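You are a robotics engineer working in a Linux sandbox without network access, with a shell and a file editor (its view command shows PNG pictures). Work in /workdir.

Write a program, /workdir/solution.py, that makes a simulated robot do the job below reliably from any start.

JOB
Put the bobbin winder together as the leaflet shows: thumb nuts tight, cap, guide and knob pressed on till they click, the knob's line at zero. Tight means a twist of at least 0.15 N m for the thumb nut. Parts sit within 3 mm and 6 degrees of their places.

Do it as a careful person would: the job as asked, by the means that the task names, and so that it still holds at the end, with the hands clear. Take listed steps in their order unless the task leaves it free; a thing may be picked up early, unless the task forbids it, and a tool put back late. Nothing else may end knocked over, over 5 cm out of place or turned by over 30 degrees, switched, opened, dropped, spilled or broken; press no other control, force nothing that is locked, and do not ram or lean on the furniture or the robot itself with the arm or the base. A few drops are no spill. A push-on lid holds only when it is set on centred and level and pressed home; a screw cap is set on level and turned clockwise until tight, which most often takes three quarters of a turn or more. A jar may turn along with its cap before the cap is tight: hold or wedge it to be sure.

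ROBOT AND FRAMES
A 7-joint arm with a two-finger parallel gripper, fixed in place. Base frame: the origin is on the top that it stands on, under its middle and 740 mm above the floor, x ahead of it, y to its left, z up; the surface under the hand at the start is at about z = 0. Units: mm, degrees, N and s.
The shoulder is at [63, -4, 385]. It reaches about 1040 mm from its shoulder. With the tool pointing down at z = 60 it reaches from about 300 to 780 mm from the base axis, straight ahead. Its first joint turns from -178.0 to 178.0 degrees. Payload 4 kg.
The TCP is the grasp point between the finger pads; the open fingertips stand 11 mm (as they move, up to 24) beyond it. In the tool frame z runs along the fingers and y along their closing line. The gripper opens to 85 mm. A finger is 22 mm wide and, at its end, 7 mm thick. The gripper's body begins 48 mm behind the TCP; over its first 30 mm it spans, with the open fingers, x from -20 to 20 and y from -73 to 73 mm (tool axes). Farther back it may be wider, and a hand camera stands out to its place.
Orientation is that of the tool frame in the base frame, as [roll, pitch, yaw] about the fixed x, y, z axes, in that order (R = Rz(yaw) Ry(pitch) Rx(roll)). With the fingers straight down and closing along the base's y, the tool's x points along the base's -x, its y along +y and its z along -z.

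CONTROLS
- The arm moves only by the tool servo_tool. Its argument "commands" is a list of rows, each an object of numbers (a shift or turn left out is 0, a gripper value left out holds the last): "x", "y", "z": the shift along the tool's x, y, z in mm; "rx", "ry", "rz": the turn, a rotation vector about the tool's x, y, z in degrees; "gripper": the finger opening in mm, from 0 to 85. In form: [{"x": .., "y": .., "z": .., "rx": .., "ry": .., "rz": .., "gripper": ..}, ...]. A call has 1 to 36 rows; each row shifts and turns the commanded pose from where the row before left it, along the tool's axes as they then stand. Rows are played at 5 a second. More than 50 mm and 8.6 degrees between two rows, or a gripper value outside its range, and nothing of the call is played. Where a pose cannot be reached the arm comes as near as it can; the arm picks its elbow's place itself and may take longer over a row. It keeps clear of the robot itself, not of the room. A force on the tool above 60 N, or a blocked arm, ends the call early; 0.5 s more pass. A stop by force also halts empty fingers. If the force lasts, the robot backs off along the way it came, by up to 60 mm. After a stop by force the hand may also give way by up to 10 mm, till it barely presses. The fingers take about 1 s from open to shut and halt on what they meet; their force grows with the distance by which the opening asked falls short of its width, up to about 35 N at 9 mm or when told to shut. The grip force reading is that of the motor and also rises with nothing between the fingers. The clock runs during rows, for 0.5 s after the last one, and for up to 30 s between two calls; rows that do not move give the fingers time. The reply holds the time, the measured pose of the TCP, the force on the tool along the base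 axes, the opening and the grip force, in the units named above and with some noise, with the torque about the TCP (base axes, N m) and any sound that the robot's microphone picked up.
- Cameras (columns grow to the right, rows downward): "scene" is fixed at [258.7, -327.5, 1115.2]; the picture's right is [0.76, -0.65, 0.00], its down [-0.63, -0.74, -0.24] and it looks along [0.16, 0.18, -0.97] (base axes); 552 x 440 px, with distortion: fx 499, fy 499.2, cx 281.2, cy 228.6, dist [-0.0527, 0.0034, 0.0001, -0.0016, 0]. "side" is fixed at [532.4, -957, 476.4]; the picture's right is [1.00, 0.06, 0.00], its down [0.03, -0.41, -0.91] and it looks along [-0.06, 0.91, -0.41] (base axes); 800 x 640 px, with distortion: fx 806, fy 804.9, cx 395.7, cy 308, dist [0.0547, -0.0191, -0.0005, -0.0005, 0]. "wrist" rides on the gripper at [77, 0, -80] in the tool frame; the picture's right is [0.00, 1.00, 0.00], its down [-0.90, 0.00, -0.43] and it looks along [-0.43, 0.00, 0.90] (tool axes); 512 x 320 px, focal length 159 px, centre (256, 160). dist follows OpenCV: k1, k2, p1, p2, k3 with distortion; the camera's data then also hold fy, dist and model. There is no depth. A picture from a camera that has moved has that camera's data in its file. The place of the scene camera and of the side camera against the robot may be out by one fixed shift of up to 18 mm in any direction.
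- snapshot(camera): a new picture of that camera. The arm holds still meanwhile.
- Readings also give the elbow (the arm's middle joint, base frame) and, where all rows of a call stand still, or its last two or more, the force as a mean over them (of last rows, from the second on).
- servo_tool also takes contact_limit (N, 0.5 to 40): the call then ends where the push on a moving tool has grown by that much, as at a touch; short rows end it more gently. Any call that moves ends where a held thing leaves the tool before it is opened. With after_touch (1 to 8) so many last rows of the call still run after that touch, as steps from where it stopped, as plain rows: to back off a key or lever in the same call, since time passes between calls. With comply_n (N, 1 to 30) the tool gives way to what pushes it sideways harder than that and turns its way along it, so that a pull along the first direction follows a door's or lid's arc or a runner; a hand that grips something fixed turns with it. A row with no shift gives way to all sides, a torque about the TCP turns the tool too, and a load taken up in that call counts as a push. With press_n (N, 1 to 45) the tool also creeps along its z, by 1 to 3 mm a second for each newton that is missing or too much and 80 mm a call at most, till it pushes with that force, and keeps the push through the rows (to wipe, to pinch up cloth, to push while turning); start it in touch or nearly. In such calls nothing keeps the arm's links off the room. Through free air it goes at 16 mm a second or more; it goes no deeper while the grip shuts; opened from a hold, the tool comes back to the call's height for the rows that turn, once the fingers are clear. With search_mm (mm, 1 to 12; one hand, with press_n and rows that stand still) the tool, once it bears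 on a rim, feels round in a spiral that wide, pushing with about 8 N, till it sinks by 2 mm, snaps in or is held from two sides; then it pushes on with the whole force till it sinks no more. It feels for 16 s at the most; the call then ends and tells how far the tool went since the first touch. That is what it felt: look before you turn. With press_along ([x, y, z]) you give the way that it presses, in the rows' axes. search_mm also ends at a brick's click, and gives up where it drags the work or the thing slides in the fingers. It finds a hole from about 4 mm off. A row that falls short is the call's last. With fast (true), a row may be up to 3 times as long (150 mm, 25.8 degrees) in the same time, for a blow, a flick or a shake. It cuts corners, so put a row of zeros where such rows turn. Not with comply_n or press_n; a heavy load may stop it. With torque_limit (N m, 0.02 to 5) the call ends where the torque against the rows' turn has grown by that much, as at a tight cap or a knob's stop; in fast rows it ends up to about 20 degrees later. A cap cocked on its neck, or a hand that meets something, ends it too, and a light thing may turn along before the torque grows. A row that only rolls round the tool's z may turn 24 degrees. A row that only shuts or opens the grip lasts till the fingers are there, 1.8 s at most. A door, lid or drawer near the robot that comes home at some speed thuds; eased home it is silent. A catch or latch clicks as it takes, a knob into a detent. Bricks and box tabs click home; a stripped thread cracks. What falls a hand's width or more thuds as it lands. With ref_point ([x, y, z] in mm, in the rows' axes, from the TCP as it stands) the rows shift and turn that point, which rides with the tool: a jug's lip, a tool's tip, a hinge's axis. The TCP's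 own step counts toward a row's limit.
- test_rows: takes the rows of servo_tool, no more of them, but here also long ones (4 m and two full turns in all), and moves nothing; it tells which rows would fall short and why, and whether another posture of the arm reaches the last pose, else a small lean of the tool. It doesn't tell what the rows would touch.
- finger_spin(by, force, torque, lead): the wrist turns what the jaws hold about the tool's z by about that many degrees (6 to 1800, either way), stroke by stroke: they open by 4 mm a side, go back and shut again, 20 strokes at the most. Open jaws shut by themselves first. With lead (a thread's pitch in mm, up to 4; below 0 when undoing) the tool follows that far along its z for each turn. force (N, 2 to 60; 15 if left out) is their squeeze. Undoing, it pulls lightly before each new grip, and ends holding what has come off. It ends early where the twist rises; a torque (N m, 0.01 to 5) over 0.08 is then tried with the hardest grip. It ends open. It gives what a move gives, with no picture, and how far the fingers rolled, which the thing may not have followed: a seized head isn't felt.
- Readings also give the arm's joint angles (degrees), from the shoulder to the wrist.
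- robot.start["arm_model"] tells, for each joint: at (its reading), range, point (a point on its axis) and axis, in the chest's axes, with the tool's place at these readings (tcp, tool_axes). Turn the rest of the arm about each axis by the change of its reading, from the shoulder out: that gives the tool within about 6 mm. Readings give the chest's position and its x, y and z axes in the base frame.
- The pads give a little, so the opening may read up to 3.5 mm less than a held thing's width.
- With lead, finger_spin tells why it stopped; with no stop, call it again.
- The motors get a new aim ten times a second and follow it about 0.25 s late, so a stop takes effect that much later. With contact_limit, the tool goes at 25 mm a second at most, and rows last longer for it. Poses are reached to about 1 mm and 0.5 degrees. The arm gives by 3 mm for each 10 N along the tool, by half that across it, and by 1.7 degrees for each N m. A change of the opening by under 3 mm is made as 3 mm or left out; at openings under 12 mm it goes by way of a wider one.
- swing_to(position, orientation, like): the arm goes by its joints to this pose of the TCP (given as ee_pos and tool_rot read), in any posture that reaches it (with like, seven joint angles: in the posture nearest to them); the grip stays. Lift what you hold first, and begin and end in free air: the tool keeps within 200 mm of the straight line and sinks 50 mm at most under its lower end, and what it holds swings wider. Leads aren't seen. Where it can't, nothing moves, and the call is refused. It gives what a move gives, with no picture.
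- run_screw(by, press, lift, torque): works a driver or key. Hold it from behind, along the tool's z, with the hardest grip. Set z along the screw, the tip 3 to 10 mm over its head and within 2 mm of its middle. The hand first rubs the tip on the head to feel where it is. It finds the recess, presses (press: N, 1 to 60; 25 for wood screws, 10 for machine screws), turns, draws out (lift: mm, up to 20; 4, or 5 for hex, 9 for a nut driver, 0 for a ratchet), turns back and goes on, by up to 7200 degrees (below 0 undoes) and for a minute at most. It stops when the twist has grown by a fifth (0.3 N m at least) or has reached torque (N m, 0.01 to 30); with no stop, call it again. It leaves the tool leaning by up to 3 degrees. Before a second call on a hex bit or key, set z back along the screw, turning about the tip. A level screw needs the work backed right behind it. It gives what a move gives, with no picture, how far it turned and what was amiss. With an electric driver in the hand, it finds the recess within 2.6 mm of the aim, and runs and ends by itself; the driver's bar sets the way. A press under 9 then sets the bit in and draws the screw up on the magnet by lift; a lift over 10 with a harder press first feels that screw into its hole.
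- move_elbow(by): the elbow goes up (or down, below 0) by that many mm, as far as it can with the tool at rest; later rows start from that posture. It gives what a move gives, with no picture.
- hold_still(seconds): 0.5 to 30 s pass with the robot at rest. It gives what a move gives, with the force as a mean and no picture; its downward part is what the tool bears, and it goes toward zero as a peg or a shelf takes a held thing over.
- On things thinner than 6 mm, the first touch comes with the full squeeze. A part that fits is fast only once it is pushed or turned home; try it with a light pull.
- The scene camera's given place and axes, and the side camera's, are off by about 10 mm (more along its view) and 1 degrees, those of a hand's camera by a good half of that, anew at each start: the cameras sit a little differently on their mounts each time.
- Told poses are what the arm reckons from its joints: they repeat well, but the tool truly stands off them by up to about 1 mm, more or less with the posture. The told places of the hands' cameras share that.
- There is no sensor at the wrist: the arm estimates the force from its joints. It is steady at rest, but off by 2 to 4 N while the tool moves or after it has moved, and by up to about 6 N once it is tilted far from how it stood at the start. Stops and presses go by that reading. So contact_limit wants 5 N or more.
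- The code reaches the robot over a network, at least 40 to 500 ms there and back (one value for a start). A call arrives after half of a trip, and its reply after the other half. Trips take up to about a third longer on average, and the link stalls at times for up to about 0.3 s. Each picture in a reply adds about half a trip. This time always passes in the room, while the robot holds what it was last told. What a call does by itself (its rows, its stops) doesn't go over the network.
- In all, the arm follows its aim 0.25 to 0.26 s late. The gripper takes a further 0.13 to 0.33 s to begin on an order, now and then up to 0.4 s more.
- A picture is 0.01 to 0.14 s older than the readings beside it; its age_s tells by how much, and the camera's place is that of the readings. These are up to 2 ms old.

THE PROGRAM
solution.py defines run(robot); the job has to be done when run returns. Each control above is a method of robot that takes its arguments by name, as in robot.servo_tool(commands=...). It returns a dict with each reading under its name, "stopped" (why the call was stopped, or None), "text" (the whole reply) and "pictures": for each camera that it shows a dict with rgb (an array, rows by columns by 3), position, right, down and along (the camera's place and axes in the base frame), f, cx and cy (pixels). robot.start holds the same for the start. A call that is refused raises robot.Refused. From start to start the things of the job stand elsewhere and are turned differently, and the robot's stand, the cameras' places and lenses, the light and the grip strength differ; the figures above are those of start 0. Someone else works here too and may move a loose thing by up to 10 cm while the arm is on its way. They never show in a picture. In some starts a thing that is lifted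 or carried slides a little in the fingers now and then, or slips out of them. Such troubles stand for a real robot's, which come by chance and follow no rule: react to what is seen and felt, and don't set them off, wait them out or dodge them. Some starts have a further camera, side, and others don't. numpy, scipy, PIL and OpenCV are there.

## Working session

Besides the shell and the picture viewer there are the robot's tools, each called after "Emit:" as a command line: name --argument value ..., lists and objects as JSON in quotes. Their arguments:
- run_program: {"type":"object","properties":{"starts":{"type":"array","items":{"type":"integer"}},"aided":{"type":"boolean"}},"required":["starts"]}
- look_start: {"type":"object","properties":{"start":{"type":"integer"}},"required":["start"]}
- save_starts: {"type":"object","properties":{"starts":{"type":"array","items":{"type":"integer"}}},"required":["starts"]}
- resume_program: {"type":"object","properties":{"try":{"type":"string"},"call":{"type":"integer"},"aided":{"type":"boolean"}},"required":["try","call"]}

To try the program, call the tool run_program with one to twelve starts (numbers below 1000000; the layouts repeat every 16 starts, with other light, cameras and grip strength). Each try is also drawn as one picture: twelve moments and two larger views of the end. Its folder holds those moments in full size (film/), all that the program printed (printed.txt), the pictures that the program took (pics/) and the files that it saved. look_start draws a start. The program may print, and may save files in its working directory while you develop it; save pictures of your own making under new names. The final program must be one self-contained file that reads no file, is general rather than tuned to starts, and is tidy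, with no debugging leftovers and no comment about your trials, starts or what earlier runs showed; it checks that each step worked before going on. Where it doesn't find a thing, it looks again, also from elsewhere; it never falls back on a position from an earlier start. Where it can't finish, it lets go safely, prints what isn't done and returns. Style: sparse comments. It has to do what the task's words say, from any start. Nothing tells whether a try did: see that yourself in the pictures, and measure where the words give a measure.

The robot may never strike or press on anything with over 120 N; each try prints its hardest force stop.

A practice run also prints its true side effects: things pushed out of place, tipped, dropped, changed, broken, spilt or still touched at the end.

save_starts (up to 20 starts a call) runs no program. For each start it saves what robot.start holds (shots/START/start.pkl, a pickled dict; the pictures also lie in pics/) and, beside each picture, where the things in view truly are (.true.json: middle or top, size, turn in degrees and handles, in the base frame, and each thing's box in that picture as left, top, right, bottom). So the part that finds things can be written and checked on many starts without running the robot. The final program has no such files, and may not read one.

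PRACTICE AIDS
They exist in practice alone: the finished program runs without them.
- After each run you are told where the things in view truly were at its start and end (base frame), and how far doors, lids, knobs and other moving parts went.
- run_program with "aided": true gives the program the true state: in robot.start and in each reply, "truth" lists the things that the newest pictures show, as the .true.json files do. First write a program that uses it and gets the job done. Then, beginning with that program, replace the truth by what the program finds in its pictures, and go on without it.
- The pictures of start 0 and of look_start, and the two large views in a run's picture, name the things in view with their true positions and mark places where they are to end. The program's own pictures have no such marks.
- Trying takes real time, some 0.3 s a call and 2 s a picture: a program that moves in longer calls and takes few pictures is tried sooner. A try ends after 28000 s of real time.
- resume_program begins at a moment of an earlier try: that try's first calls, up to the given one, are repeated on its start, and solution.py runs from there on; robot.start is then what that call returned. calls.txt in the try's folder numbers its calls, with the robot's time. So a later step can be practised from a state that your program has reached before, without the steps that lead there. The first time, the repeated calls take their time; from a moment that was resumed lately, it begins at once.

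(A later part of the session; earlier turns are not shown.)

```bash
cd /workdir && cat src/a_base.py src/b_shapes.py src/c_models.py
```

```text
"""Assembles the bobbin winder in the order of its leaflet.

Parts are found by fitting their outlines to the hand camera's pictures. Lengths are in mm, angles
in degrees, and poses are 4 x 4 matrices in the base frame unless their name says otherwise.
"""
import copy
import itertools
import re

import cv2
import numpy as np
from scipy.optimize import least_squares, linear_sum_assignment
from scipy.spatial import cKDTree
from scipy.spatial.transform import Rotation

UP = np.array([0.0, 0.0, 1.0])
inv = np.linalg.inv
norm = np.linalg.norm
CHANCE = np.random.default_rng(0)


class Trouble(Exception):
    """A step did not work out."""


class NoWay(Trouble):
    """The arm has no free way to a pose."""


class Lost(Trouble):
    """The part has left the fingers."""


def turn(vector):
    return Rotation.from_rotvec(np.radians(vector)).as_matrix()


def turn_of(matrix):
    return Rotation.from_matrix(matrix[:3, :3]).as_rotvec(degrees=True)


def frame(position=(0, 0, 0), rotation=None, yaw=0.0):
    pose = np.eye(4)
    pose[:3, :3] = turn([0, 0, yaw]) if rotation is None else rotation
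    pose[:3, 3] = position
    return pose


def shifted(pose, by):
    return frame(pose[:3, 3] + by, pose[:3, :3])


def nudged(pose, step):
    return frame(pose[:3, 3] + step[:3], turn(step[3:]) @ pose[:3, :3])


def apply(pose, points):
    return np.asarray(points, float) @ pose[:3, :3].T + pose[:3, 3]


def heading(vector):
    return np.degrees(np.arctan2(vector[1], vector[0]))


def wrap(angle):
    return (angle + 180) % 360 - 180


def lean_of(pose):
    return np.degrees(np.arccos(np.clip(pose[2, 2], -1, 1)))


def apart(a, b, point=(0, 0, 0)):
    """How far one of their points lies apart in two poses, and how far they are turned apart."""
    return norm(apply(a, point) - apply(b, point)), norm(turn_of(inv(a) @ b))


def pointing_down(yaw, tilt=0.0):
    """Tool axes with the camera toward yaw, leaning about the closing line; tilt > 0 lifts it."""
    return turn([0, 0, yaw]) @ np.diag([1.0, -1.0, -1.0]) @ turn([0, tilt, 0])
# ---------------------------------------------------------------- shapes

class Piece:
    """A convex solid between two level rings. edges: 'all', 'outline', 'top outline' or 'none'."""

    def __init__(self, low, high, smooth, edges):
        self.low, self.high, self.smooth, self.edges = low, high, smooth, edges
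        sides = np.cross(np.roll(low + high, -1, 0) - low - high, high - low)
        self.normals = np.vstack([sides / norm(sides, axis=1)[:, None], -UP, UP])
        self.offsets = (self.normals * np.vstack([low, low[0], high[0]])).sum(1)
        self.middle = (low + high).mean(0) / 2
        self.radius = norm(np.vstack([low, high]) - self.middle, axis=1).max()
        self.above = self.below = None

    def segments(self, eye):
        """The edges that show from eye, as starts, ends and whether they lie on the outline."""
        front = self.normals @ eye > self.offsets
        side, before = front[:-2], np.roll(front[:-2], 1)
        top = (self.above.normals @ eye > self.above.offsets)[:-2] if self.above else front[-1]
        sharp = self.edges == 'all'
        groups = [(self.high, np.roll(self.high, -1, 0), side, top, sharp and not self.above),
                  (self.low, self.high, side, before, sharp and not self.smooth),
                  (self.low, np.roll(self.low, -1, 0), side, front[-2], sharp)]
        count = {'none': 0, 'top outline': 1}.get(self.edges, 2 if self.below else 3)
        for start, end, a, b, creases in groups[:count]:
            keep = (a | b) if creases else (a ^ b)
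            yield start[keep], end[keep], (a ^ b)[keep]


def circle(radius, z, at=(0, 0), sides=32):
    angles = np.arange(sides) * 2 * np.pi / sides
    return np.c_[at[0] + radius * np.cos(angles), at[1] + radius * np.sin(angles), np.full(sides, z)]


def rectangle(x0, x1, y0, y1, z):
    return np.array([[x0, y0, z], [x1, y0, z], [x1, y1, z], [x0, y1, z]], float)


def lathe(*profile, at=(0, 0), edges='outline'):
    """A turned solid from (radius, height) pairs, bottom first."""
    pieces = [Piece(circle(r0, z0, at), circle(r1, z1, at), True, edges)
              for (r0, z0), (r1, z1) in zip(profile, profile[1:]) if z1 > z0]
    for lower, upper in zip(pieces, pieces[1:]):
        if np.allclose(lower.high, upper.low):
            lower.above, upper.below = upper, lower
    return pieces


def box(x0, x1, y0, y1, z0, z1, edges='all'):
    return [Piece(rectangle(x0, x1, y0, y1, z0), rectangle(x0, x1, y0, y1, z1), False, edges)]


def along(starts, ends, spacing):
    """Evenly spread points on segments, with the segment that each lies on."""
    lengths = norm(ends - starts, axis=1)
    total = np.cumsum(lengths)
    marks = np.arange(spacing / 2, total[-1], spacing) if len(total) else np.zeros(0)
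    index = np.searchsorted(total, marks)
    share = 1 - (total[index] - marks) / lengths[index]
    return starts[index] + share[:, None] * (ends - starts)[index], index


class Shape:
    """Convex pieces, and closed lines such as the rims of holes on their faces."""

    def __init__(self, pieces, marks=(), spacing=4.0):
        self.pieces, self.marks, self.spacing = pieces, list(marks), spacing
        self.corners = np.vstack([ring for p in pieces for ring in (p.low, p.high)])
        self.middle = (self.corners.min(0) + self.corners.max(0)) / 2
        self.radius = norm(self.corners - self.middle, axis=1).max()
        self.bounds = np.array([[*piece.middle, piece.radius] for piece in pieces])
        self._skin = None

    def contour(self, eye, spacing):
        groups = [g for piece in self.pieces for g in piece.segments(eye)]
        groups += [(m, np.roll(m, -1, 0), np.zeros(len(m), bool)) for m in self.marks]
        starts, ends, outline = (np.concatenate(column) for column in zip(*groups))
        points, index = along(starts, ends, spacing)
        tangents = (ends - starts)[index]
        return points, tangents / norm(tangents, axis=1)[:, None], outline[index]

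    def hides(self, eye, points, shrink):
        """Which points the shape hides from eye."""
        hidden = np.zeros(len(points), bool)
        rays = points - eye
        lengths = norm(rays, axis=1)[:, None]
        middles, radii = self.bounds[:, :3] - eye, self.bounds[:, 3] - min(shrink, 0)
        ahead = np.clip(rays @ middles.T / lengths, 0, lengths)
        close = (middles ** 2).sum(1) - 2 * ahead * (rays @ middles.T) / lengths + ahead ** 2 < radii ** 2
        for number in np.nonzero(close.any(0))[0]:
            piece, near = self.pieces[number], np.nonzero(close[:, number] & ~hidden)[0]
            rate = rays[near] @ piece.normals.T
            cut = (piece.offsets - shrink - piece.normals @ eye) / np.where(rate == 0, 1e-9, rate)
            enter = np.where(rate < 0, cut, 0).max(1)
            hidden[near] = enter < np.minimum(np.where(rate >= 0, cut, 1).min(1), 1)
        return hidden

    def skin(self):
        """Points spread over the surface, for checks of clearance."""
        if self._skin is None:
            points = []
            for p in self.pieces:
                centre = p.high.mean(0)
                rings = [p.low + (p.high - p.low) * s for s in self._steps(norm(p.high[0] - p.low[0]))]
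                rings += [p.high + (centre - p.high) * s for s in self._steps(norm(p.high[0] - centre))[1:-1]]
                points += [along(r, np.roll(r, -1, 0), self.spacing)[0] for r in rings]
                points += [] if p.smooth else [p.low, p.high]
            self._skin = np.vstack(points)
        return self._skin

    def _steps(self, length):
        return np.linspace(0, 1, int(length / self.spacing) + 2)


def fingertip(gap):
    """How far the fingertips stand beyond the TCP at this opening."""
    return np.sqrt(57.1 ** 2 - (gap / 2 - 4.9) ** 2) - 32.2


def hand_boxes(gap):
    """Fingers first, then linkage, body and cameras, as x0, x1, y0, y1, z0, z1 in the tool frame."""
    tip, y, wide = fingertip(gap), gap / 2, 58 + 0.18 * gap
    side = [(-11, 11, y, y + 7, tip - 38, tip), (-9, 9, y + 6, y + 14, tip - 44, tip - 6),
            (-14, 14, y + 1, y + 27, tip - 58, tip - 39),
            (-19, 19, min(y - 2, 10), max(y + 29, wide - 9), -66, tip - 52)]
    boxes = [b for x0, x1, y0, y1, z0, z1 in side
             for b in ((x0, x1, y0, y1, z0, z1), (x0, x1, -y1, -y0, z0, z1))]
    return np.array(boxes + [(-20, 20, -22, 22, -70, -48), (-21, 21, -wide, wide, -98, -62),
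                             (-38, 38, -40, 40, -200, -88), (-57, -36, -22, 22, -124, -77),
                             (36, 99, -14, 14, -122, -79), (30, 85, -48, 48, -168, -130)], float)
# ---------------------------------------------------------------- the winder and its surroundings

DECK, RACK_TOP = 54.0, 12.5
STUD, SPINDLE, PIVOT = (7.9, -36.0), (93.9, -38.0), (100.0, 36.0)
GUIDE_PIN, KNOB_PIN, CONE_PIN, SOCKET = (37.9, 32.0), (-72.1, -38.0), (-92.1, 32.0), (-27.1, 32.0)


def pin(at, radius, foot, top):
    return lathe((radius, foot), (radius, top - 0.6 * radius), (0.55 * radius, top), at=at)


def square(half, z, at=(0, 0)):
    return rectangle(at[0] - half, at[0] + half, at[1] - half, at[1] + half, z)


def post(half, z0, z1, at=(0, 0), edges='all'):
    return [Piece(square(half, z0, at), square(half, z1, at), False, edges)]


def ring(radius, height, bore, edges='all'):
    return Shape(lathe((radius, 0), (radius, height), edges=edges), [circle(bore, height)])


def turned(*profile, bore, under=()):
    return Shape(lathe(*profile), [circle(bore, profile[-1][1])] + [circle(radius, 0) for radius in under])


HOUSING = Shape(
    box(-129.5, 129.5, -69.5, 69.5, 0, 51.8, 'top outline') + box(-127, 127, -67, 67, 50, 53.8, 'none')
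    + post(11.85, DECK, 77.1, SOCKET) + box(90.4, 109.6, 4.5, 47.5, DECK, 63.2)
    + pin(CONE_PIN, 3.85, DECK, 116.1) + pin(STUD, 2.7, DECK, 104) + pin(SPINDLE, 2.7, DECK, 84.3)
    + pin(PIVOT, 2.7, 63.2, 86.1) + pin((100, 12), 1.4, 63.2, 69.6)
    + [piece for at in (GUIDE_PIN, KNOB_PIN)
       for piece in pin(at, 2.7, DECK, 65.6) + lathe((6.3, DECK), (6.3, 55.1), at=at)],
    [square(6.2, 77.1, SOCKET)], spacing=5)

PEGS = {'disc': (170, 50), 'washer': (230, 110)}
RACK = Shape(box(-24.5, 254.5, -32, 32, 0, RACK_TOP) + post(13, RACK_TOP, 35.5)
             + [p for x in (50, 110, 170, 230) for p in lathe((5, RACK_TOP), (5, 23.5), at=(x, 0), edges='none')],
             [square(8.4, 35.5)], spacing=6)
FULL_RACK = Shape(RACK.pieces + [piece for name, radius in (('disc', 14.45), ('washer', 12.25)) for x in PEGS[name]
                                 for piece in lathe((radius, 24), (radius, 27), at=(x, 0))])


LEAFLET_SLOPE = 150 / 265
LEAFLET = Shape([Piece(rectangle(-210.5, 210.5, 3, 5, 4), rectangle(-210.5, 210.5, 150, 152, 265), False, 'outline'),
                 Piece(rectangle(-211, 211, 4, 192, 0), rectangle(-211, 211, 151, 154, 264), False, 'none')], spacing=12)
STAND = Shape(box(-90, 122, -130, 216, 67, 101) + lathe((111, 0), (111, 67))
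              + lathe((55, 102), (55, 440), at=(60, 0)) + lathe((45, 102), (45, 800), at=(-50, 175)), spacing=8)


class Kind:
    """A sort of part, standing on z = 0 of its frame.

    period: the turn about z that leaves it the same, 0 if any does. square: it has flat sides to be
    taken by. tips: how far above its foot the fingertips go. flips: it is the same upside down.
    """

    def __init__(self, name, colour, shape, width, period=0, square=False, tips=1.5, flips=False, soft=False):
        self.name, self.colour, self.shape, self.width = name, colour, shape, width
        self.period, self.square, self.tips, self.flips, self.soft = period, square, tips, flips, soft
        self.height, self.blind = shape.corners[:, 2].max(), name in ('cap', 'guide', 'knob')
        core = max(shape.pieces, key=lambda piece: np.ptp(np.vstack([piece.low, piece.high]), axis=0).prod())
        self.centre = core.middle
        self.core = np.vstack([core.middle + (np.vstack([core.low, core.high]) - core.middle) * s for s in (0.5, 0.75)])
        self.core_range = self.core.min(0), self.core.max(0)
        self.body = np.vstack([core.low, core.high]) if name == 'bar' else shape.corners
        self.usual = 'lying' if name in ('guide', 'mast') else 'upright'
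        self.stances = {} if name == 'mast' else {'upright': np.eye(3)}
        if not flips:
            self.stances['inverted'] = turn([180, 0, 0])
        if self.height > 0.15 * width:
            self.stances['lying'] = min((turn([angle, 0, 0]) for angle in np.arange(80, 100.1, 0.5)),
                                        key=lambda rotation: self.resting(rotation)[2, 3] + (rotation @ self.centre)[2])

    def resting(self, rotation, at=(0, 0, 0)):
        """The pose, so turned, with its centre over a point and its lowest corner level with it."""
        offset = np.r_[(rotation @ self.centre)[:2], (self.shape.corners @ rotation[2]).min()]
        return frame(np.asarray(at) - offset, rotation)

    def flipped(self, pose):
        return pose @ frame(self.height * UP, turn([180, 0, 0]))


PLAIN = ('black', 'grey', 'white')
NOSE = np.array([[37.2, -7.3, 0], [51.5, -2.8, 0], [51.5, 2.8, 0], [37.2, 7.3, 0]])
WIRE = [piece for s in (1, -1) for piece in box(*sorted((11 * s, 59 * s)), -1.5, 1.5, 21.5, 24.5, 'outline')
        + lathe((7.5, 21.5), (7.5, 24.5), at=(66 * s, 0))]
KINDS = {kind.name: kind for kind in (
    Kind('base', 'green', ring(16.3, 9.9, 3.6), 33, flips=True),
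    Kind('washer', 'red', ring(12.25, 2.7, 3.8, 'outline'), 24.5, tips=-4.5, flips=True),
    Kind('disc', 'grey', ring(14.45, 2.9, 3.9, 'outline'), 30, tips=-4.5, flips=True),
    Kind('spring', 'black', turned((10, 0), (10, 2), (9, 2), (9, 13.8), (10, 13.8), (10, 15.8), bore=3.7), 20,
         flips=True),
    Kind('nut', 'yellow', turned((7.1, 0), (7.1, 4.5), (11, 4.5), (12.2, 5.6), (12.2, 12.7), (11, 13.8), bore=3, under=(3.9, 6.8)),
         24.5, tips=3),
    Kind('collar', 'black', ring(14.2, 9.4, 3.5), 29, flips=True),
    Kind('bobbin', 'grey', turned((12.7, 0), (12.7, 0.8), (5, 0.8), (5, 10.1), (12.7, 10.1), (12.7, 10.9), bore=3.1),
         25, tips=0.5, flips=True),
    Kind('cap', 'blue', turned((7.85, 0), (7.85, 12.4), (5.55, 16.1), bore=5.5, under=(3.9, 7.5)), 16),
    Kind('lever', 'red', Shape(box(-10.8, 37.2, -7.85, 7.85, 0, 9.8) + [Piece(NOSE + 2.3 * UP, NOSE + 7.7 * UP, False, 'all')],
                               [circle(3.3, 9.8), circle(2.3, 9.8, (24, 0))]), 16, 360, True, flips=True),
    Kind('guide', 'white', Shape(lathe((7.3, 0), (7.3, 14.6), (5.1, 18.4), (7.3, 22.1), (7.3, 25.4), (5, 27.2)),
                                 [circle(2.7, 0)]), 15, tips=2),
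    Kind('knob', 'black', Shape(lathe((14.25, 0), (14.25, 16), (13.3, 17.6)),
                                [rectangle(1, 13, -1.6, 1.6, 17.9), circle(3.9, 0), circle(13.9, 0)]), 28.5, 360),
    Kind('pad', 'grey', ring(26.7, 8.5, 4.6), 53.5, flips=True, soft=True),
    Kind('holder', 'yellow', turned((13.25, 0), (10.8, 41.5), bore=4.2, under=(4.8,)), 24, tips=18),
    Kind('cone', 'purple', turned((26.3, 0), (26.3, 7.5), (23.9, 7.5), (19.7, 81.7), (14.3, 88.6), (11.2, 88.6),
                                  (10.75, 100), bore=8), 43, tips=50),
    Kind('mast', 'grey', Shape(post(5.9, 0, 150)), 12, 90, True, tips=105, flips=True),
    Kind('bar', 'green', Shape(post(10.85, 0, 26.6) + WIRE, [square(7, 0)]), 22, 180, True, tips=7))}


class Step:
    """Where a part goes in the housing's frame.

    entry: the top of the pin or socket that takes it. key: the top of a second pin that sets its turn.
    """

    def __init__(self, name, at, seat, entry, fit='loose', yaw=0.0, key=None):
        self.kind, self.entry, self.fit = KINDS[name], entry, fit
        self.seat, self.height = frame([*at, seat], yaw=yaw), seat
        self.threaded = entry - 4.5 if key is None else key - 3


STEPS = [Step('base', STUD, 54, 104), Step('washer', STUD, 64, 104), Step('disc', STUD, 67, 104),
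         Step('disc', STUD, 70, 104), Step('washer', STUD, 73, 104), Step('spring', STUD, 76, 104),
         Step('nut', STUD, 92, 104, 'screw'),
         Step('collar', SPINDLE, 54, 84.3), Step('bobbin', SPINDLE, 64, 84.3), Step('cap', SPINDLE, 75, 84.3, 'click'),
         Step('lever', PIVOT, 63.8, 86.1, yaw=-90, key=69.6), Step('nut', PIVOT, 73.8, 86.1, 'screw'),
         Step('guide', GUIDE_PIN, 55, 65.6, 'click'), Step('knob', KNOB_PIN, 55, 65.6, 'click', yaw=180),
         Step('pad', CONE_PIN, 54, 116.1), Step('holder', CONE_PIN, 63, 116.1), Step('cone', CONE_PIN, 63, 116.1),
         Step('mast', SOCKET, 54, 77.1), Step('bar', SOCKET, 186, 204)]
```

```bash
cd /workdir && cat src/j_job.py
```

```text
# ---------------------------------------------------------------- the work

SQUASH = 10.0
TRIES = 24


class Grasp:
    """A part between the fingers; hold is its pose in the tool's frame."""

    def __init__(self, hand, part, hold, width):
        self.hand, self.part, self.kind, self.width = hand, part, part.kind, width
        self.hold = self.taken = hold

    @property
    def pose(self):
        return self.hand.tool @ self.hold

    def has_gone(self, stopped):
        if self.kind.soft:
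            return self.hand.reply['gripper_force'] < 1
        return 'left the tool' in str(stopped) or self.hand.gap < 0.5 * self.width

    def measure(self, view):
        """Finds how the part now sits: as it was taken, unless its outline is no longer there.

        One picture tells little about distance, so a part that has slid is sought along gravity.
        """
        kind, tool = self.kind, view.tool
        before = tool @ self.taken
        sight = apply(before, kind.centre) - view.eye
        across = np.cross(tool[:3, 1], sight) / norm(sight)
        down = np.cross(tool[:3, 1], np.cross(tool[:3, 1], UP))
        slide = down / norm(down) if abs(down @ across) > 0.3 else across
        pivot = np.clip(apply(inv(self.taken), [0, 0, fingertip(self.width) - 4]), *kind.core_range)

        def fitted(pose, way, swing):
            axes = np.c_[way, tool[:3, 1], np.cross(way, tool[:3, 1])]
            pose = refine([view], kind.shape, pose, (0.7, 0.5, 0.1, 0.2, swing, 0.3), axes=axes, pivot=pivot)[0]
            return pose, outer_agreement(view, kind.shape, pose)

        pose, quality = fitted(before, across, 0.3)
        hinge = frame(apply(before, pivot), tool[:3, :3])
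        shifts = np.arange(-12, 14.1, 0.7)[:, None] * slide
        swung = [best_shift([view], kind.shape, hinge @ frame(rotation=turn([0, angle, 0])) @ inv(hinge) @ before, shifts)
                 for angle in range(-32, 33, 4)]
        fits = [fitted(guess, slide, 2) for guess, _ in sorted(swung, key=lambda guess: -guess[1])[:4]]
        fits.append(fitted(best_shift([view], kind.shape, before, shifts)[0], slide, 0.3))
        slid, better = max(fits, key=lambda fit: fit[1] - 0.015 * min(apart(before, fit[0])[1], 10))
        off = lambda p: np.r_[(apply(p, pivot) - apply(before, pivot)) @ tool[:3, :3], turn_of(inv(tool) @ p @ inv(self.taken))[1]].round(1)  #DBG
        print('   measure', round(quality, 2), off(pose), '|', round(better, 2), off(slid), 'SLID' * bool(quality < 0.5 and better > 0.6 and better > quality + 0.25), truth_of(JOB[0], kind, before))  #DBG
        if quality < 0.5 and better > 0.6 and better > quality + 0.25:
            pose, quality, self.taken = slid, better, inv(tool) @ slid
        if kind.period and not kind.square:
            pose = refine([view], kind.shape, pose, (0, 0, 0, 0, 0, 5), axes=pose[:3, :3])[0]
        self.hold = inv(tool) @ pose
        if kind.soft and quality * colour_match(view, kind, pose) < 0.1:
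            raise Lost('the part is no longer seen between the fingers')
        return quality


class Job:
    """Takes the parts one by one and fits them."""

    def __init__(self, robot):
        self.hand, self.bench = Hand(robot), Bench()
        self.scout = Scout(self.hand, self.bench)
        self.grasp, self.way_out, self.opening = None, [], 85.0

    def go(self, move):
        """Swings to where a move begins."""
        load = self.grasp and (self.grasp.kind.shape, self.grasp.hold)
        try:
            self.hand.travel(move.there[0][0], move.joints, self.scout.space(), load)
        except NoWay:
            self.scout.dead_ends.append(move.tool)
            raise

    def withdraw(self):
        way, self.way_out = self.way_out, []
        if way:
            self.hand.glide(*between(self.hand.aim, way[0], 10, np.inf)[:2], *way)

    def plan(self, part, method, *arguments):
        plans = (method(Planner(self.scout, part, fine), *arguments) for fine in (False, True))
        return next(filter(None, plans), None)

    def reach_for(self, step):
        """Brings the open hand over a part for this step; returns the part and how to take it."""
        hand, bench = self.hand, self.bench
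        for _ in range(6):
            if not bench.candidates():
                raise Trouble('it is not where it was seen')
            plans = ((part, self.plan(part, Planner.pick, step)) for part in bench.candidates())
            part, pick = next((plan for plan in plans if plan[1]), (bench.candidates()[0], None))
            planned = part.pose
            if pick is None or part.stirred:
                views = self.scout.close_views(part, 3)
                (bench.settle if part.on == 'nothing' else bench.review)(part, views)
                bench.scan(views)
                continue
            print(step.kind.name, 't', hand.reply['time'], part.on, part.centre.round(), 'lean', lean_of(part.pose).round(), 'tilt', np.degrees(np.arcsin(pick.tool[2, 0])).round(), 'cost', round(pick.cost, 1), 'stage' * (pick.stance is not None))  #DBG
            hand.grip(pick.opening)
            self.go(pick)
            views = [hand.look()]
            bench.review(part, views)
            bench.scan(views)
            if part in bench.candidates() and not part.stirred:
                if np.less(apart(planned, part.pose, part.kind.centre), (8, 12)).all():
                    return part, pick.carried(part.pose @ inv(planned))
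        raise Trouble('there is no way to take it')

    def take(self, part, pick):
        hand, kind, planned = self.hand, part.kind, part.pose
        self.way_out, self.opening = [pick.there[0][0]], pick.opening
        part.misses += 1
        self.scout.dead_ends.append(pick.tool)
        views = [hand.view]
        if hand.glide(backed(pick.tool, BACK_OFF - 10), backed(pick.tool, 4), step=5, contact_limit=8):
            raise Trouble('the fingers met something')
        views.append(hand.look())
        others = self.bench.things(part)
        score, pose = judge(views, kind, planned, others, (2, 2, 0.6, 0, 0, 4))
        near = refine(views[1:], kind.shape, pose, (0.3, 0.3, 0, 0, 0, 0), others)[1]
        print('   near', round(near, 2), (pose[:3, 3] - planned[:3, 3]).round(1), pose[2, 3].round(1), truth_of(self, kind, pose))  #DBG
        if near < 0.3 and part.misses < 3:
            raise Trouble('the part has moved')
        if not kind.flips and part.on == 'nothing' and part.misses < 3:
            part.stirred = judge(views, kind, kind.flipped(pose), others)[0] > score + 0.08
            if part.stirred:
                raise Trouble('the part lies the other way round')
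        pick = pick.carried(pose @ inv(planned))
        hand.glide(pick.tool, step=1.5, contact_limit=8)
        # The fingers ride over a thin ring that lies flat, unless they are held down.
        if part.flat:
            hand.press_down(8, 1.6)
        hand.grip(pick.width - SQUASH if kind.soft else pick.width - 5 if part.flat else 0)
        hold = inv(hand.tool) @ pick.pose
        if not -3.8 - SQUASH * kind.soft < hand.gap - pick.width < 3 or hand.reply['gripper_force'] < 3 and not kind.soft:
            raise Trouble('the part is not between the fingers')
        part.misses -= 1
        part.put(pick.pose, 'hand')
        self.grasp = Grasp(hand, part, shifted(hold, [0, -apply(hold, kind.shape.middle)[1], 0]), pick.width)
        hand.holding, self.way_out = self.grasp, pick.back[0][1:]

    def let_go(self, pose, on):
        hand = self.hand
        self.grasp.part.put(pose, on)
        self.grasp, self.way_out = None, [backed(hand.tool, BACK_OFF)]
        hand.grip(self.opening)
        self.withdraw()

    def set_down(self, step, stance):
        hand, grasp = self.hand, self.grasp
        place = self.plan(grasp.part, Planner.staging, step, grasp.hold, grasp.width, stance)
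        if place is None:
            raise Trouble('there is no place to set it down')
        self.go(place)
        grasp.measure(hand.look())
        self.opening = place.opening
        hand.glide(shifted(place.pose, 8 * UP) @ inv(grasp.hold), step=5, contact_limit=8)
        hand.glide(shifted(place.pose, -2 * UP) @ inv(grasp.hold), step=1, contact_limit=6)
        grasp.part.stirred = stance[2, 2] < 0.7 or lean_of(grasp.part.pose) > 10
        self.let_go(grasp.kind.resting(place.pose[:3, :3], apply(grasp.pose, grasp.kind.centre) * [1, 1, 0]), 'nothing')

    def sight(self, step):
        """Measures the held part and its seat in one picture; returns the pose of the seat."""
        view, grasp, bench = self.hand.look(), self.grasp, self.bench
        grasp.measure(view)
        held = [(grasp.kind.shape, grasp.pose)]
        bench.track_housing([view], held)
        return bench.housing @ step.seat

    def hover(self, step):
        """Brings the held part over its pin; returns the move that fits it."""
        grasp = self.grasp
        for _ in range(4):
            hold, housing = grasp.hold, self.bench.housing
            place = self.plan(grasp.part, Planner.fitting, step, hold, grasp.width)
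            if place is None:
                break
            try:
                self.go(place)
            except NoWay:
                continue
            self.sight(step)
            changes = np.array([apart(hold, grasp.hold), apart(housing, self.bench.housing)])
            if (changes < [4, 5]).all():
                return place
        raise Trouble('the part cannot be fitted as it is held')

    def height(self):
        """How high the foot of the held part is over that of the housing."""
        return self.grasp.pose[2, 3] - self.bench.housing[2, 3]

    def in_line(self, step, pose, height):
        """The pose on the step's pin, at this height, that is turned most like the given one."""
        seat, period = self.bench.housing @ step.seat, step.kind.period
        yaw = heading((inv(seat) @ pose)[:, 0])
        return seat @ frame((height - step.height) * UP, yaw=round(yaw / period) * period if period else yaw)

    def lower(self, height, step, force):
        return self.hand.glide(shifted(self.hand.aim, (height - self.height()) * UP), step=step, contact_limit=force)

    def thread(self, step):
        """Gets the held part on to its pin, or into its socket; returns how low the fingers may take it."""
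        hand, grasp, kind = self.hand, self.grasp, step.kind
        place = self.hover(step)
        lowest = step.height + (inv(self.bench.housing @ step.seat) @ place.pose)[2, 3]
        self.opening = place.opening

        def at(height):
            return self.in_line(step, place.pose, height) @ frame(yaw=twist) @ inv(grasp.hold)

        for twist in np.array([0, 2.5, -2.5, 0, 5, -5]) * kind.square:
            hand.glide(at(step.entry + 9), step=5, contact_limit=8)
            self.sight(step)
            self.way_out = [at(step.entry + HOVER)]
            err = turn([0, 0, np.random.rand() * 360]) @ [AIM_ERROR, 0, 0]; at0 = at; at = lambda h: shifted(at0(h), err)  #DBG
            hand.glide(at(step.entry + 6), at(step.entry + 3), step=3, contact_limit=8)
            stopped = hand.glide(at(step.threaded - 1.5), step=1.5, contact_limit=6)
            at = at0  #DBG
            print('   enter', twist, 'BLOCKED' * bool(stopped), round(self.height() - step.entry, 1), 'off', (inv(self.bench.housing @ step.seat) @ grasp.pose)[:2, 3].round(1), 'F', hand.reply['contact_force'])  #DBG
            if kind.soft and self.height() < step.entry - 1.5:
                return lowest
            if self.height() > max(step.threaded, step.entry - 5) and not kind.soft:
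                hand.press_down(8, 1, search_mm=4)
                print('   felt', round(self.height() - step.entry, 1), 'off', (inv(self.bench.housing @ step.seat) @ grasp.pose)[:2, 3].round(1), hand.reply['stopped'], hand.reply['text'].splitlines()[-2:])  #DBG
            if self.height() < step.threaded + 0.5:
                return lowest
            hand.glide(shifted(hand.tool, (step.entry + 9 - self.height()) * UP), step=4)
        raise Trouble('the part does not go on')

    def seat(self, step, lowest):
        """Takes a threaded part down as far as it goes freely."""
        if step.kind.soft:
            # Squeezed felt binds on the pin; eased, it slides down by itself.
            self.hand.grip(self.grasp.width - 6.5)
            self.lower(max(self.height() - 8, lowest), 2, 8)
            return False
        if self.height() > lowest + 4:
            self.lower(lowest + 3, 4, 10)
        if self.height() > lowest + 5:
            self.hand.press_down(10, 1, search_mm=2)
        if self.height() > lowest:
            self.lower(lowest - 1, 1, 6)
        quality = self.grasp.measure(self.hand.look())
        off = (inv(self.bench.housing @ step.seat) @ self.grasp.pose)[:3, 3]
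        print('   down', round(self.height(), 1), 'want', round(lowest, 1), off.round(1), round(quality, 2))  #DBG
        return abs(self.height() - lowest) < 2.5 and norm(off[:2]) < 3 and quality > 0.35

    def press_home(self, step):
        """Presses the held part on till it clicks."""
        hand, part = self.hand, self.grasp.part
        for force in (20, 30, 40):
            if not hand.clicked and not part.fast:
                hand.press_down(force, 3)
                print('   press', force, hand.clicked, self.grasp.pose[2, 3].round(1))  #DBG
        part.fast |= hand.clicked
        hand.glide(shifted(hand.tool, 0.08 * max(hand.reply['contact_force'][2], 0) * UP), step=1)

    def tighten(self):
        """Spins the held nut down till it takes the twist."""
        hand, part = self.hand, self.grasp.part
        hand.holding = None
        for _ in range(6):
            stopped = hand.call('finger_spin', by=900, force=15, torque=0.25, lead=1.0)
            print('   spun', stopped, hand.tool[:3, 3], [l for l in hand.reply['text'].splitlines() if 'rolled' in l])  #DBG
            if stopped:
                part.fast = 'torque asked' in stopped
                return

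    def inspect(self, part, step):
        """Finds how a part sits that was left on its pin."""
        bench, part.stirred = self.bench, True
        views = [self.hand.look()]
        bench.track_housing(views)
        score, pose = bench.on_pin(part, views)
        if score < 0.45 or not (part.fast or step.fit == 'screw'):
            views += self.scout.close_views(part, 2)
            score, pose = bench.on_pin(part, views)
        if score < (0.2 if part.fast else 0.4):
            bench.parts.remove(part)
            raise Trouble('the part is not on its pin')
        part.put(pose, 'pin')
        part.stirred = False

    def advance(self, step):
        """Takes the part for this step and brings it one stage on."""
        hand = self.hand
        part, pick = self.reach_for(step)
        on_pin, hand.clicked, lowest = part.on == 'pin', False, step.height
        self.take(part, pick)
        if not on_pin:
            if hand.glide(self.way_out[0], step=4, contact_limit=15):
                raise Trouble('the part does not come away')
            self.withdraw()
            self.grasp.measure(hand.look())
            self.scout.dead_ends.pop()
            if pick.stance is not None:
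                return self.set_down(step, pick.stance)
            lowest = self.thread(step)
        elif step.fit != 'screw':
            hand.glide(self.in_line(step, self.grasp.pose, self.height()) @ inv(self.grasp.hold), torque_limit=0.6)
        if step.fit == 'loose':
            part.fast = self.seat(step, lowest)
        elif step.fit == 'click':
            self.press_home(step)
        elif on_pin:
            self.tighten()
        else:
            self.lower(step.entry - 8, 1, 6)
        self.let_go(part.pose if step.fit == 'screw' and on_pin else self.grasp.pose, 'pin')
        self.inspect(part, step)

    def recover(self, trouble):
        """Gets the hand empty and into free air."""
        hand, bench, grasp = self.hand, self.bench, self.grasp
        if isinstance(trouble, Lost):
            bench.parts.remove(grasp.part)
            self.grasp, below = None, grasp.pose[:3, 3] * [1, 1, 0]
            self.withdraw()
            hand.grip(60)
            hand.wait(2)
            bench.scan([hand.look()])
            self.scout.search(below)
        elif grasp:
            self.withdraw()
            self.set_down(bench.steps[0], np.eye(3) if grasp.pose[2, 2] > 0.7 else grasp.pose[:3, :3])
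            grasp.part.stirred = True
        else:
            hand.grip(self.opening)
            self.withdraw()

    def do_next(self):
        trouble, searches = None, 0
        for _ in range(TRIES):
            checkpoint(self) if trouble is None else None  #DBG
            try:
                if trouble:
                    trouble = self.recover(trouble)
                elif self.bench.candidates():
                    self.advance(self.bench.steps[0])
                elif (searches := searches + 1) < 6:
                    self.scout.search()
            except Trouble as error:
                print('   TROUBLE', self.hand.reply['time'], error)  #DBG
                trouble = error
            if not trouble and self.bench.tick_off():
                return
        raise trouble or Trouble('it does not go home' if self.bench.candidates() else 'it was not found')

    def assemble(self):
        if not self.bench.surveyed:
            self.scout.survey()
            self.scout.search()
            self.bench.surveyed = True
        while self.bench.steps:
            self.do_next()

    def retire(self):
        """Puts down what may still be held and takes the hand clear."""
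        hand = self.hand
        hand.holding = None
        if self.grasp:
            hand.glide(shifted(hand.tool, -self.grasp.pose[2, 3] * UP), step=5, contact_limit=6)
            self.let_go(self.grasp.pose, 'nothing')
        hand.grip(self.opening)
        self.withdraw()
        hand.glide(shifted(hand.tool, 60 * UP), step=10, contact_limit=10)


def run(robot):
    job = Job(robot)
    try:
        job.assemble()
    except (Trouble, robot.Refused) as trouble:
        print(f'Stopped: {trouble}.')
    job.retire()
    left = [step.kind.name for step in job.bench.steps]
    print(f'Not done: {", ".join(left)}.' if left else 'The bobbin winder is assembled.')
```

```bash
cd /workdir && cat src/g_bench.py src/h_scout.py
```

```text
# ---------------------------------------------------------------- what is where

class Part:
    """A loose thing, with a score and a pose for each kind that it could be.

    It stands on 'nothing' but a flat top, on the 'rack', or on its 'pin'.
    """

    def __init__(self, options, on='nothing'):
        self.options, self.on = options, on
        self.kind = max(options, key=lambda kind: options[kind][0])
        self.fast, self.misses, self.stirred = False, 0, False

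    @property
    def score(self):
        return self.options[self.kind][0]

    @property
    def pose(self):
        return self.options[self.kind][1]

    @property
    def centre(self):
        return apply(self.pose, self.kind.centre)

    @property
    def flat(self):
        return self.on == 'nothing' and np.ptp(apply(self.pose, self.kind.body)[:, 2]) < 5

    def put(self, pose, on):
        pose = self.kind.flipped(pose) if self.kind.flips and pose[2, 2] < -0.7 else pose
        self.options, self.on = {self.kind: (0.8, pose)}, on


class Bench:
    """The bench and the things on it, as last seen."""

    def __init__(self):
        self.outline = self.housing = self.leaflet = self.rack = None
        self.parts, self.mounted, self.steps, self.surveyed = [], [], list(STEPS), False

    def widen(self, views):
        known = [] if self.outline is None else [self.outline]
        self.outline = hull(np.vstack(known + [wood_seen(view) for view in views]))

    def find_fixtures(self, views):
        self.housing = find_housing(views, self.outline)
        if self.housing is not None:
            self.leaflet = find_leaflet(views, self.outline, self.housing)
            self.rack = None
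            self.rack = find_rack(views, self.outline, self.fixtures())
        if any(pose is None for pose in (self.housing, self.leaflet, self.rack)):
            return False
        self.parts = self.rack_parts()
        return True

    def rack_parts(self):
        """The parts of a full rack."""
        places = [(name, [x, 0, 24]) for name in PEGS for x in PEGS[name]] + [('mast', [0, 0, RACK_TOP + 1])]
        return [Part({KINDS[name]: (0.8, self.rack @ frame(at))}, 'rack') for name, at in places]

    def refit_fixtures(self, views):
        self.leaflet = refit_leaflet(views, self.leaflet)
        near = sorted(views, key=lambda view: norm(view.eye - apply(self.rack, [115, 0, 0])))[:4]
        others = [(HOUSING, self.housing), (LEAFLET, self.leaflet)]
        rack = best_shift(near, FULL_RACK, self.rack, level_grid(14, 2), others, half=1.2)[0]
        self.move_rack(refine(near, FULL_RACK, rack, (3, 3, 0, 0, 0, 2), others, (3, 2, 1.5, 1), step=2.5)[0])

    def move_rack(self, pose):
        for part in self.parts:
            if part.on == 'rack':
                part.put(pose @ inv(self.rack) @ part.pose, 'rack')
        self.rack = pose

    def track_rack(self, views):
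        others = [(shape, pose) for shape, pose in self.things() if shape is not RACK]
        pose = track(views, RACK, self.rack, others, 0.35)
        if pose is not None:
            self.move_rack(shifted(pose, -pose[2, 3] * UP))

    def track_housing(self, views, held=()):
        others = [(shape, pose) for shape, pose in self.things() if shape is not HOUSING]
        pose = track(views, HOUSING, shifted(self.housing, -self.housing[2, 3] * UP), others + list(held), 0.55)
        if pose is None:
            raise Trouble('the housing is not where it was')
        self.housing = pose

    def fixtures(self):
        things = [(STAND, np.eye(4)), (HOUSING, self.housing), (LEAFLET, self.leaflet), (RACK, self.rack)]
        return ([(shape, pose) for shape, pose in things if pose is not None]
                + [(kind.shape, self.housing @ pose) for kind, pose in self.mounted])

    def things(self, without=None):
        return self.fixtures() + [(part.kind.shape, part.pose) for part in self.parts
                                  if part is not without and part.on != 'hand']

    def free_spots(self, foot, near, without):
        """Clear places on the bench within easy reach, best first."""
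        spots = level_grid(640, 30) + foot
        spots = spots[(norm(spots - foot, axis=1) > 300) & (inside(self.outline, spots) > 90)]
        taken = np.vstack([apply(pose, shape.skin()[::5])[:, :2] for shape, pose in self.things(without)])
        clear = cKDTree(taken).query(spots[:, :2])[0]
        merit = np.minimum(clear, 130) - 0.05 * norm(spots - near, axis=1) - 0.15 * abs(norm(spots - foot, axis=1) - 470)
        chosen = []
        for index in np.argsort(-merit):
            if clear[index] > 45 and all(norm(spots[index] - spot) > 70 for spot in chosen):
                chosen.append(spots[index])
        return chosen

    def scan(self, views):
        """Brings the loose parts up to date with these views."""
        for part in [part for part in self.parts if part.on == 'nothing']:
            core = apply(part.pose, part.kind.core)
            seen = [view for view in views if view.shows(core, self.things(part), 6, 0).all()]
            view = min(seen, key=lambda view: norm(view.eye - part.centre), default=None)
            if view and view.grain(part.centre) < 2.5 and view.share(view.wood, core) > 0.6:
                print('   gone', part.kind.name, part.centre.round())  #DBG
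                self.parts.remove(part)
        wanted = [step.kind for step in self.steps]
        placed = [part.kind for part in self.parts if part.on != 'nothing']
        kinds = [kind for kind in KINDS.values() if wanted.count(kind) > placed.count(kind)]
        for view in views:
            sure = [part for part in self.parts if part.on != 'nothing' or part.score > 0.55 or part.kind.name == 'cone']
            known = self.fixtures() + [(part.kind.shape, part.pose) for part in sure]
            for colour, pixel, area in blobs(view, known, self.outline):
                options = identify(view, views, kinds, colour, pixel, area, known)
                if options:
                    self.admit(Part(options))

    def admit(self, part):
        """Adds a part, or pools it with those already known at its place."""

        def is_same(other):
            colours, widths = {other.kind.colour, part.kind.colour}, (other.kind.width, part.kind.width)
            alike = len(colours) == 1 or colours <= set(PLAIN)
            return norm(other.centre - part.centre) < (0.4 * sum(widths) + 4 if alike else 0.5 * max(widths) + 2)

        rivals = list(filter(is_same, self.parts))
        options = {}
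        for kind, (score, pose) in itertools.chain(*(one.options.items() for one in [*rivals, part])):
            if score > options.get(kind, (0,))[0]:
                options[kind] = score, pose
        best = Part(options)
        if best.score > 0.3 and all(other.on == 'nothing' for other in rivals):
            kept = rivals[0] if rivals else part
            if not rivals: print('   new', best.kind.name, round(best.score, 2), best.centre.round(), lean_of(best.pose).round())  #DBG
            kept.options, kept.kind = options, best.kind
            kept.stirred |= self.surveyed and not rivals
            self.parts = [other for other in self.parts if other not in rivals] + [kept]

    def review(self, part, views):
        """Judges a part anew from closer views. If it is not seen, it is first doubted and then forgotten."""
        if part.on == 'rack':
            self.track_rack(views)
        others, options = self.things(part), {}
        for kind, (_, pose) in part.options.items():
            pose = best_shift(views, kind.shape, pose, level_grid(3 if kind.name == 'mast' else 6, 1), others)[0]
            options[kind] = judge(views, kind, pose, others, (2, 2, 0.5, 0, 0, 8))
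        print('   review', {k.name: round(float(v[0]), 2) for k, v in options.items()}, apply(options[part.kind][1], part.kind.centre).round(1))  #DBG
        # The mast mirrors what is round it; only the fingers can tell that it has left the rack.
        if part.on == 'rack' and part.kind.name == 'mast' and part.misses < 2:
            options[part.kind] = 0.8, options[part.kind][1]
        if max(score for score, _ in options.values()) >= 0.2:
            part.options, part.stirred = options, False
        elif part.stirred:
            self.parts.remove(part)
        else:
            part.stirred = True

    def settle(self, part, views):
        """Finds out how a part rests that has been dropped or moved."""
        kind, others = part.kind, self.things(part)
        floor = apply(part.pose, kind.shape.corners)[:, 2].min()
        spot = np.r_[part.centre[:2], min((0.0, RACK_TOP, DECK), key=lambda level: abs(level - floor))]
        score, pose = seek(views, kind, [spot], 16, others)
        if score < 0.55:
            leaning = seek_leaning(views, kind, spot, 22, others)
            score, pose = leaning if leaning[0] > max(score + 0.12, 0.4) else (score, pose)
        print('   settled', round(score, 2), pose is not None and truth_of(JOB[0], kind, pose), len(views))  #DBG
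        part.options[kind], part.stirred = (score, part.pose if pose is None else pose), False
        if score < 0.3:
            del part.options[kind]
            if max([score for score, _ in part.options.values()] + [0]) < 0.4:
                self.parts.remove(part)
            else:
                part.kind = Part(part.options).kind

    def comb(self, views, fixture, spots):
        """Seeks the missing parts on a fixture's top, where they do not stand out by their colour."""
        for kind in self.missing():
            score, pose = seek(views, kind, apply(fixture, spots), 25, self.things())
            if score > 0.5:
                self.parts.append(Part({kind: (score, pose)}))
                self.parts[-1].stirred = True

    def missing(self):
        return {step.kind for step, part in zip(self.steps, self.share_out()) if part is None}

    def on_pin(self, part, views):
        """The score and the pose of the next step's part, if it stands anywhere on its pin."""
        step, others = self.steps[0], self.things(part)
        kind, seat = step.kind, self.housing @ step.seat
        start, slack = seat @ frame(yaw=heading((inv(seat) @ part.pose)[:, 0])), (0.5, 0.5, 1.5, 0, 0, 4)
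        shifts = np.arange(0, step.entry - step.height + 2, 0.5)[:, None] * UP
        home = judge(views, kind, start, others, slack)
        cocked = [start @ frame(rotation=turn(lean)) for lean in level_grid(25 if kind.soft else 15, 8 if kind.soft else 7)]
        high = max((best_shift(views, kind.shape, pose, shifts, others) for pose in cocked), key=lambda fit: fit[1])[0]
        high = judge(views, kind, high, others, (0.7, 0.7, 1.5, 4, 4, 4))
        print('   on pin', round(home[0], 2), (inv(seat) @ home[1])[:3, 3].round(1), '|', round(high[0], 2), (inv(seat) @ high[1])[:3, 3].round(1), lean_of(high[1]).round(), part.fast, truth_of(JOB[0], kind, home[1]))  #DBG
        score, pose = high if high[0] > home[0] + 0.15 else home
        # A fit that reaches below the seat is that of the part's twin underneath.
        twin = self.mounted and self.mounted[-1][0] is kind and apply(inv(seat) @ pose, kind.body)[:, 2].min() < -1.5
        return 0.0 if twin else score, pose

    def share_out(self):
        """The part for each of the steps still to do, or None where there is none."""
        wanted = [step.kind for step in self.steps]
        scores = np.array([[part.options.get(kind, (0,))[0] for part in self.parts] + [0] for kind in wanted])
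        shares = [None] * len(wanted)
        for row, column in zip(*linear_sum_assignment(scores, maximize=True)):
            if scores[row, column] >= 0.2:
                shares[row] = self.parts[column]
                shares[row].kind = wanted[row]
        return shares

    def candidates(self):
        """The parts that suit the next step; one that is on its pin comes first."""
        parts = [part for part in self.share_out() if part and part.kind is self.steps[0].kind]
        return sorted(parts, key=lambda part: (part.on != 'pin', part.misses))

    def tick_off(self):
        """Counts the next step as done if its part was last seen home on its pin."""
        step = self.steps[0]
        part, period = next((part for part in self.parts if part.on == 'pin'), None), step.kind.period or 1
        if part is None or part.stirred or not part.fast and step.fit != 'loose':
            return False
        off = inv(self.housing @ step.seat) @ part.pose
        askew = abs((heading(off[:, 0]) + period / 2) % period - period / 2)
        print('   tick', round(part.score, 2), off[:3, 3].round(1), round(askew, 1))  #DBG
        if off[2, 3] > (4 if part.fast else 2.6) or askew > 4:
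            return False
        self.parts.remove(part)
        self.mounted.append((part.kind, self.steps.pop(0).seat @ frame(yaw=heading(off[:, 0]))))
        return True
# ---------------------------------------------------------------- looking round

class Scout:
    """Moves the camera about to fill in the bench."""

    def __init__(self, hand, bench):
        self.hand, self.bench = hand, bench
        self.home = hand.footprint()
        self.rounds, self.dead_ends = 0, []

    def space(self, without=None, floor=0.0):
        fence = hull(np.vstack([self.bench.outline, self.home]))
        return Space(self.hand.arm, self.bench.things(without), fence, floor)

    def visit(self, pose, joints, space):
        """A view from this pose, or None if there is no free way to it."""
        points = self.hand.arm.forward(joints[None])[1][0]
        if min(space.room(pose, self.hand.gap), space.arm_room(pose, points)) < 12:
            return None
        try:
            self.hand.travel(pose, joints, space, berths=(28, 14))
        except NoWay:
            return None
        return self.hand.look()

    def stations(self, height, spacing):
        """Reachable poses that turn the camera to the ground; they differ from round to round."""
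        poses, phase = [], 0.37 * self.rounds % 1
        self.rounds += 1
        for radius in np.arange(130 + phase * spacing, 850, spacing):
            for bearing in np.arange(phase, 2 * np.pi * radius / spacing) * np.degrees(spacing / radius):
                position = self.hand.arm.foot + turn([0, 0, bearing]) @ [radius, 0, height]
                poses += [frame(position, pointing_down(bearing + yaw, tilt))
                          for yaw, tilt in ((0, 28), (0, 45), (80, 22), (-80, 22), (0, -10))]
        joints, costs = self.hand.arm.postures(poses)
        return [(pose, q) for pose, q, cost in zip(poses, joints, costs) if cost < 3]

    def sweep(self, floor, margin, least):
        """Yields views from above the floor, till the bench and a margin round it have been seen."""
        cells = level_grid(1500, 40) + self.hand.arm.foot
        unseen, stations = np.ones(len(cells), bool), self.stations(floor + 45, 0.3 * floor + 70)
        for _ in range(20):
            space, fixtures = self.space(floor=floor), self.bench.fixtures()
            wanted = np.nonzero(unseen & (inside(self.bench.outline, cells) > -margin))[0]

            def covered(view, screens):
                near = wanted[norm((cells[wanted] - view.eye)[:, :2], axis=1) < 1.2 * view.eye[2]]
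                return near[view.shows(cells[near], screens, 12)]

            def worth(station, screens):
                count = len(covered(self.hand.view.moved(station[0]), screens))
                return count / (1 + abs(station[1] - self.hand.joints).max() / 200) * (count >= least)

            ranked = sorted((s for s in stations if space.room(s[0], self.hand.gap) > 12), key=lambda s: -worth(s, ()))
            scored = [(worth(station, fixtures), station) for station in ranked[:40]]
            views = (self.visit(*station, space) for score, station in sorted(scored, key=lambda s: -s[0]) if score)
            view = next(filter(None, views), None)
            if view is None:
                return
            unseen[covered(view, fixtures)] = False
            yield view

    def views_of(self, point, distance, floor, count, tilts=(5, 22, 42), slant=0.0):
        """Views of a point from well spread sides and tilts; slant favours those that look most from the side."""
        poses, fixtures = [], self.bench.fixtures()
        for yaw, tilt in itertools.product(range(0, 360, 20), tilts):
            pose = frame(rotation=pointing_down(yaw, tilt))
            pose = shifted(pose, point - apply(self.hand.view.moved(pose).pose, [0, -0.1 * distance, distance]))
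            if self.hand.view.moved(pose).shows(point[None], fixtures, shrink=4)[0]:
                poses.append(pose)
        options = [(pose, q) for pose, q, cost in zip(poses, *self.hand.arm.postures(poses)) if cost < 4] if poses else []
        space, views = self.space(floor=floor), []

        def novelty(option):
            turns = [norm(turn_of(inv(view.tool) @ option[0])) for view in views]
            return min(turns + [62]) - 0.12 * abs(option[1] - self.hand.joints).max() - slant * option[0][2, 0]

        while options and len(views) < count:
            options.sort(key=novelty)
            views += filter(None, [self.visit(*options.pop(), space)])
        return views or [self.hand.look()]

    def close_views(self, part, count):
        """Views that tell how high a part is and which way up."""
        return self.views_of(part.centre, 150 + part.kind.shape.radius, 15, count, (-28, -12, 5, 22, 38), 45)

    def survey(self):
        """Finds the fixtures from on high, then the camera's place on the hand, then the loose parts."""
        hand, bench = self.hand, self.bench
        views = [hand.view]
        bench.widen(views)
        hand.glide(shifted(hand.tool, max(0, 350 - hand.tool[2, 3]) * UP))
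        for _ in range(3):
            for view in self.sweep(300, 120, 25):
                views.append(view)
                bench.widen([view])
            if bench.find_fixtures(views):
                break
        else:
            raise Trouble('the housing, the leaflet or the rack was not found')
        for distance in (210, 260, 310):
            close = self.views_of(apply(bench.housing, DECK * UP), distance, 120, 7)
            found = calibrate(close, bench.housing, hand.mount)
            if found:
                break
        else:
            raise Trouble('the housing could not be measured')
        hand.mount, bench.housing = found
        for view in views:
            view.pose = view.told @ hand.mount
        bench.outline = None
        bench.widen(views + close)
        bench.refit_fixtures(views + close)
        low = list(self.sweep(110, -10, 4))
        bench.refit_fixtures(low + close)
        bench.scan(low + close)

    def search(self, near=None):
        """Looks for the parts that are missing, first where one was lost."""
        bench = self.bench
        looks = [self.search_bench, self.search_housing, self.search_rack]
        if near is not None:
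            tops = (self.search_housing, HOUSING, bench.housing), (self.search_rack, RACK, bench.rack)
            first = [look for look, shape, pose in tops if inside(hull(apply(pose, shape.corners)[:, :2]), near) > -80]
            looks = [lambda: bench.scan(self.views_of(near, 265, 105, 2))] + sorted(looks, key=lambda look: look not in first)
        for look in looks:
            if bench.missing():
                look()

    def search_bench(self):
        for view in itertools.chain(self.sweep(110, 0, 4), self.sweep(180, 0, 4)):
            self.bench.scan([view])
            if not self.bench.missing():
                return

    def search_housing(self):
        bench, step = self.bench, self.bench.steps[0]
        views = self.views_of(apply(bench.housing, DECK * UP), 230, 130, 4)
        bench.scan(views)
        if step.kind in bench.missing():
            part = Part({step.kind: (0, bench.housing @ step.seat)}, 'pin')
            part.options[step.kind] = bench.on_pin(part, self.close_views(part, 2))
            bench.parts += [part] * bool(part.score > 0.55)
        bench.comb(views, bench.housing, [(x, y, DECK) for x in np.linspace(-108, 108, 7) for y in (-52, -17, 17, 52)])

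    def search_rack(self):
        bench = self.bench
        views = self.views_of(apply(bench.rack, [115, 0, RACK_TOP]), 250, 105, 3)
        bench.scan(views)
        for part in bench.rack_parts():
            if part.kind in bench.missing() and all(norm(part.centre - other.centre) > 15 for other in bench.parts):
                part.stirred, part.misses = True, 2
                bench.parts.append(part)
                bench.review(part, views)
        bench.comb(views, bench.rack, [(x, y, RACK_TOP) for x in np.linspace(20, 236, 7) for y in (-15, 15)])
```

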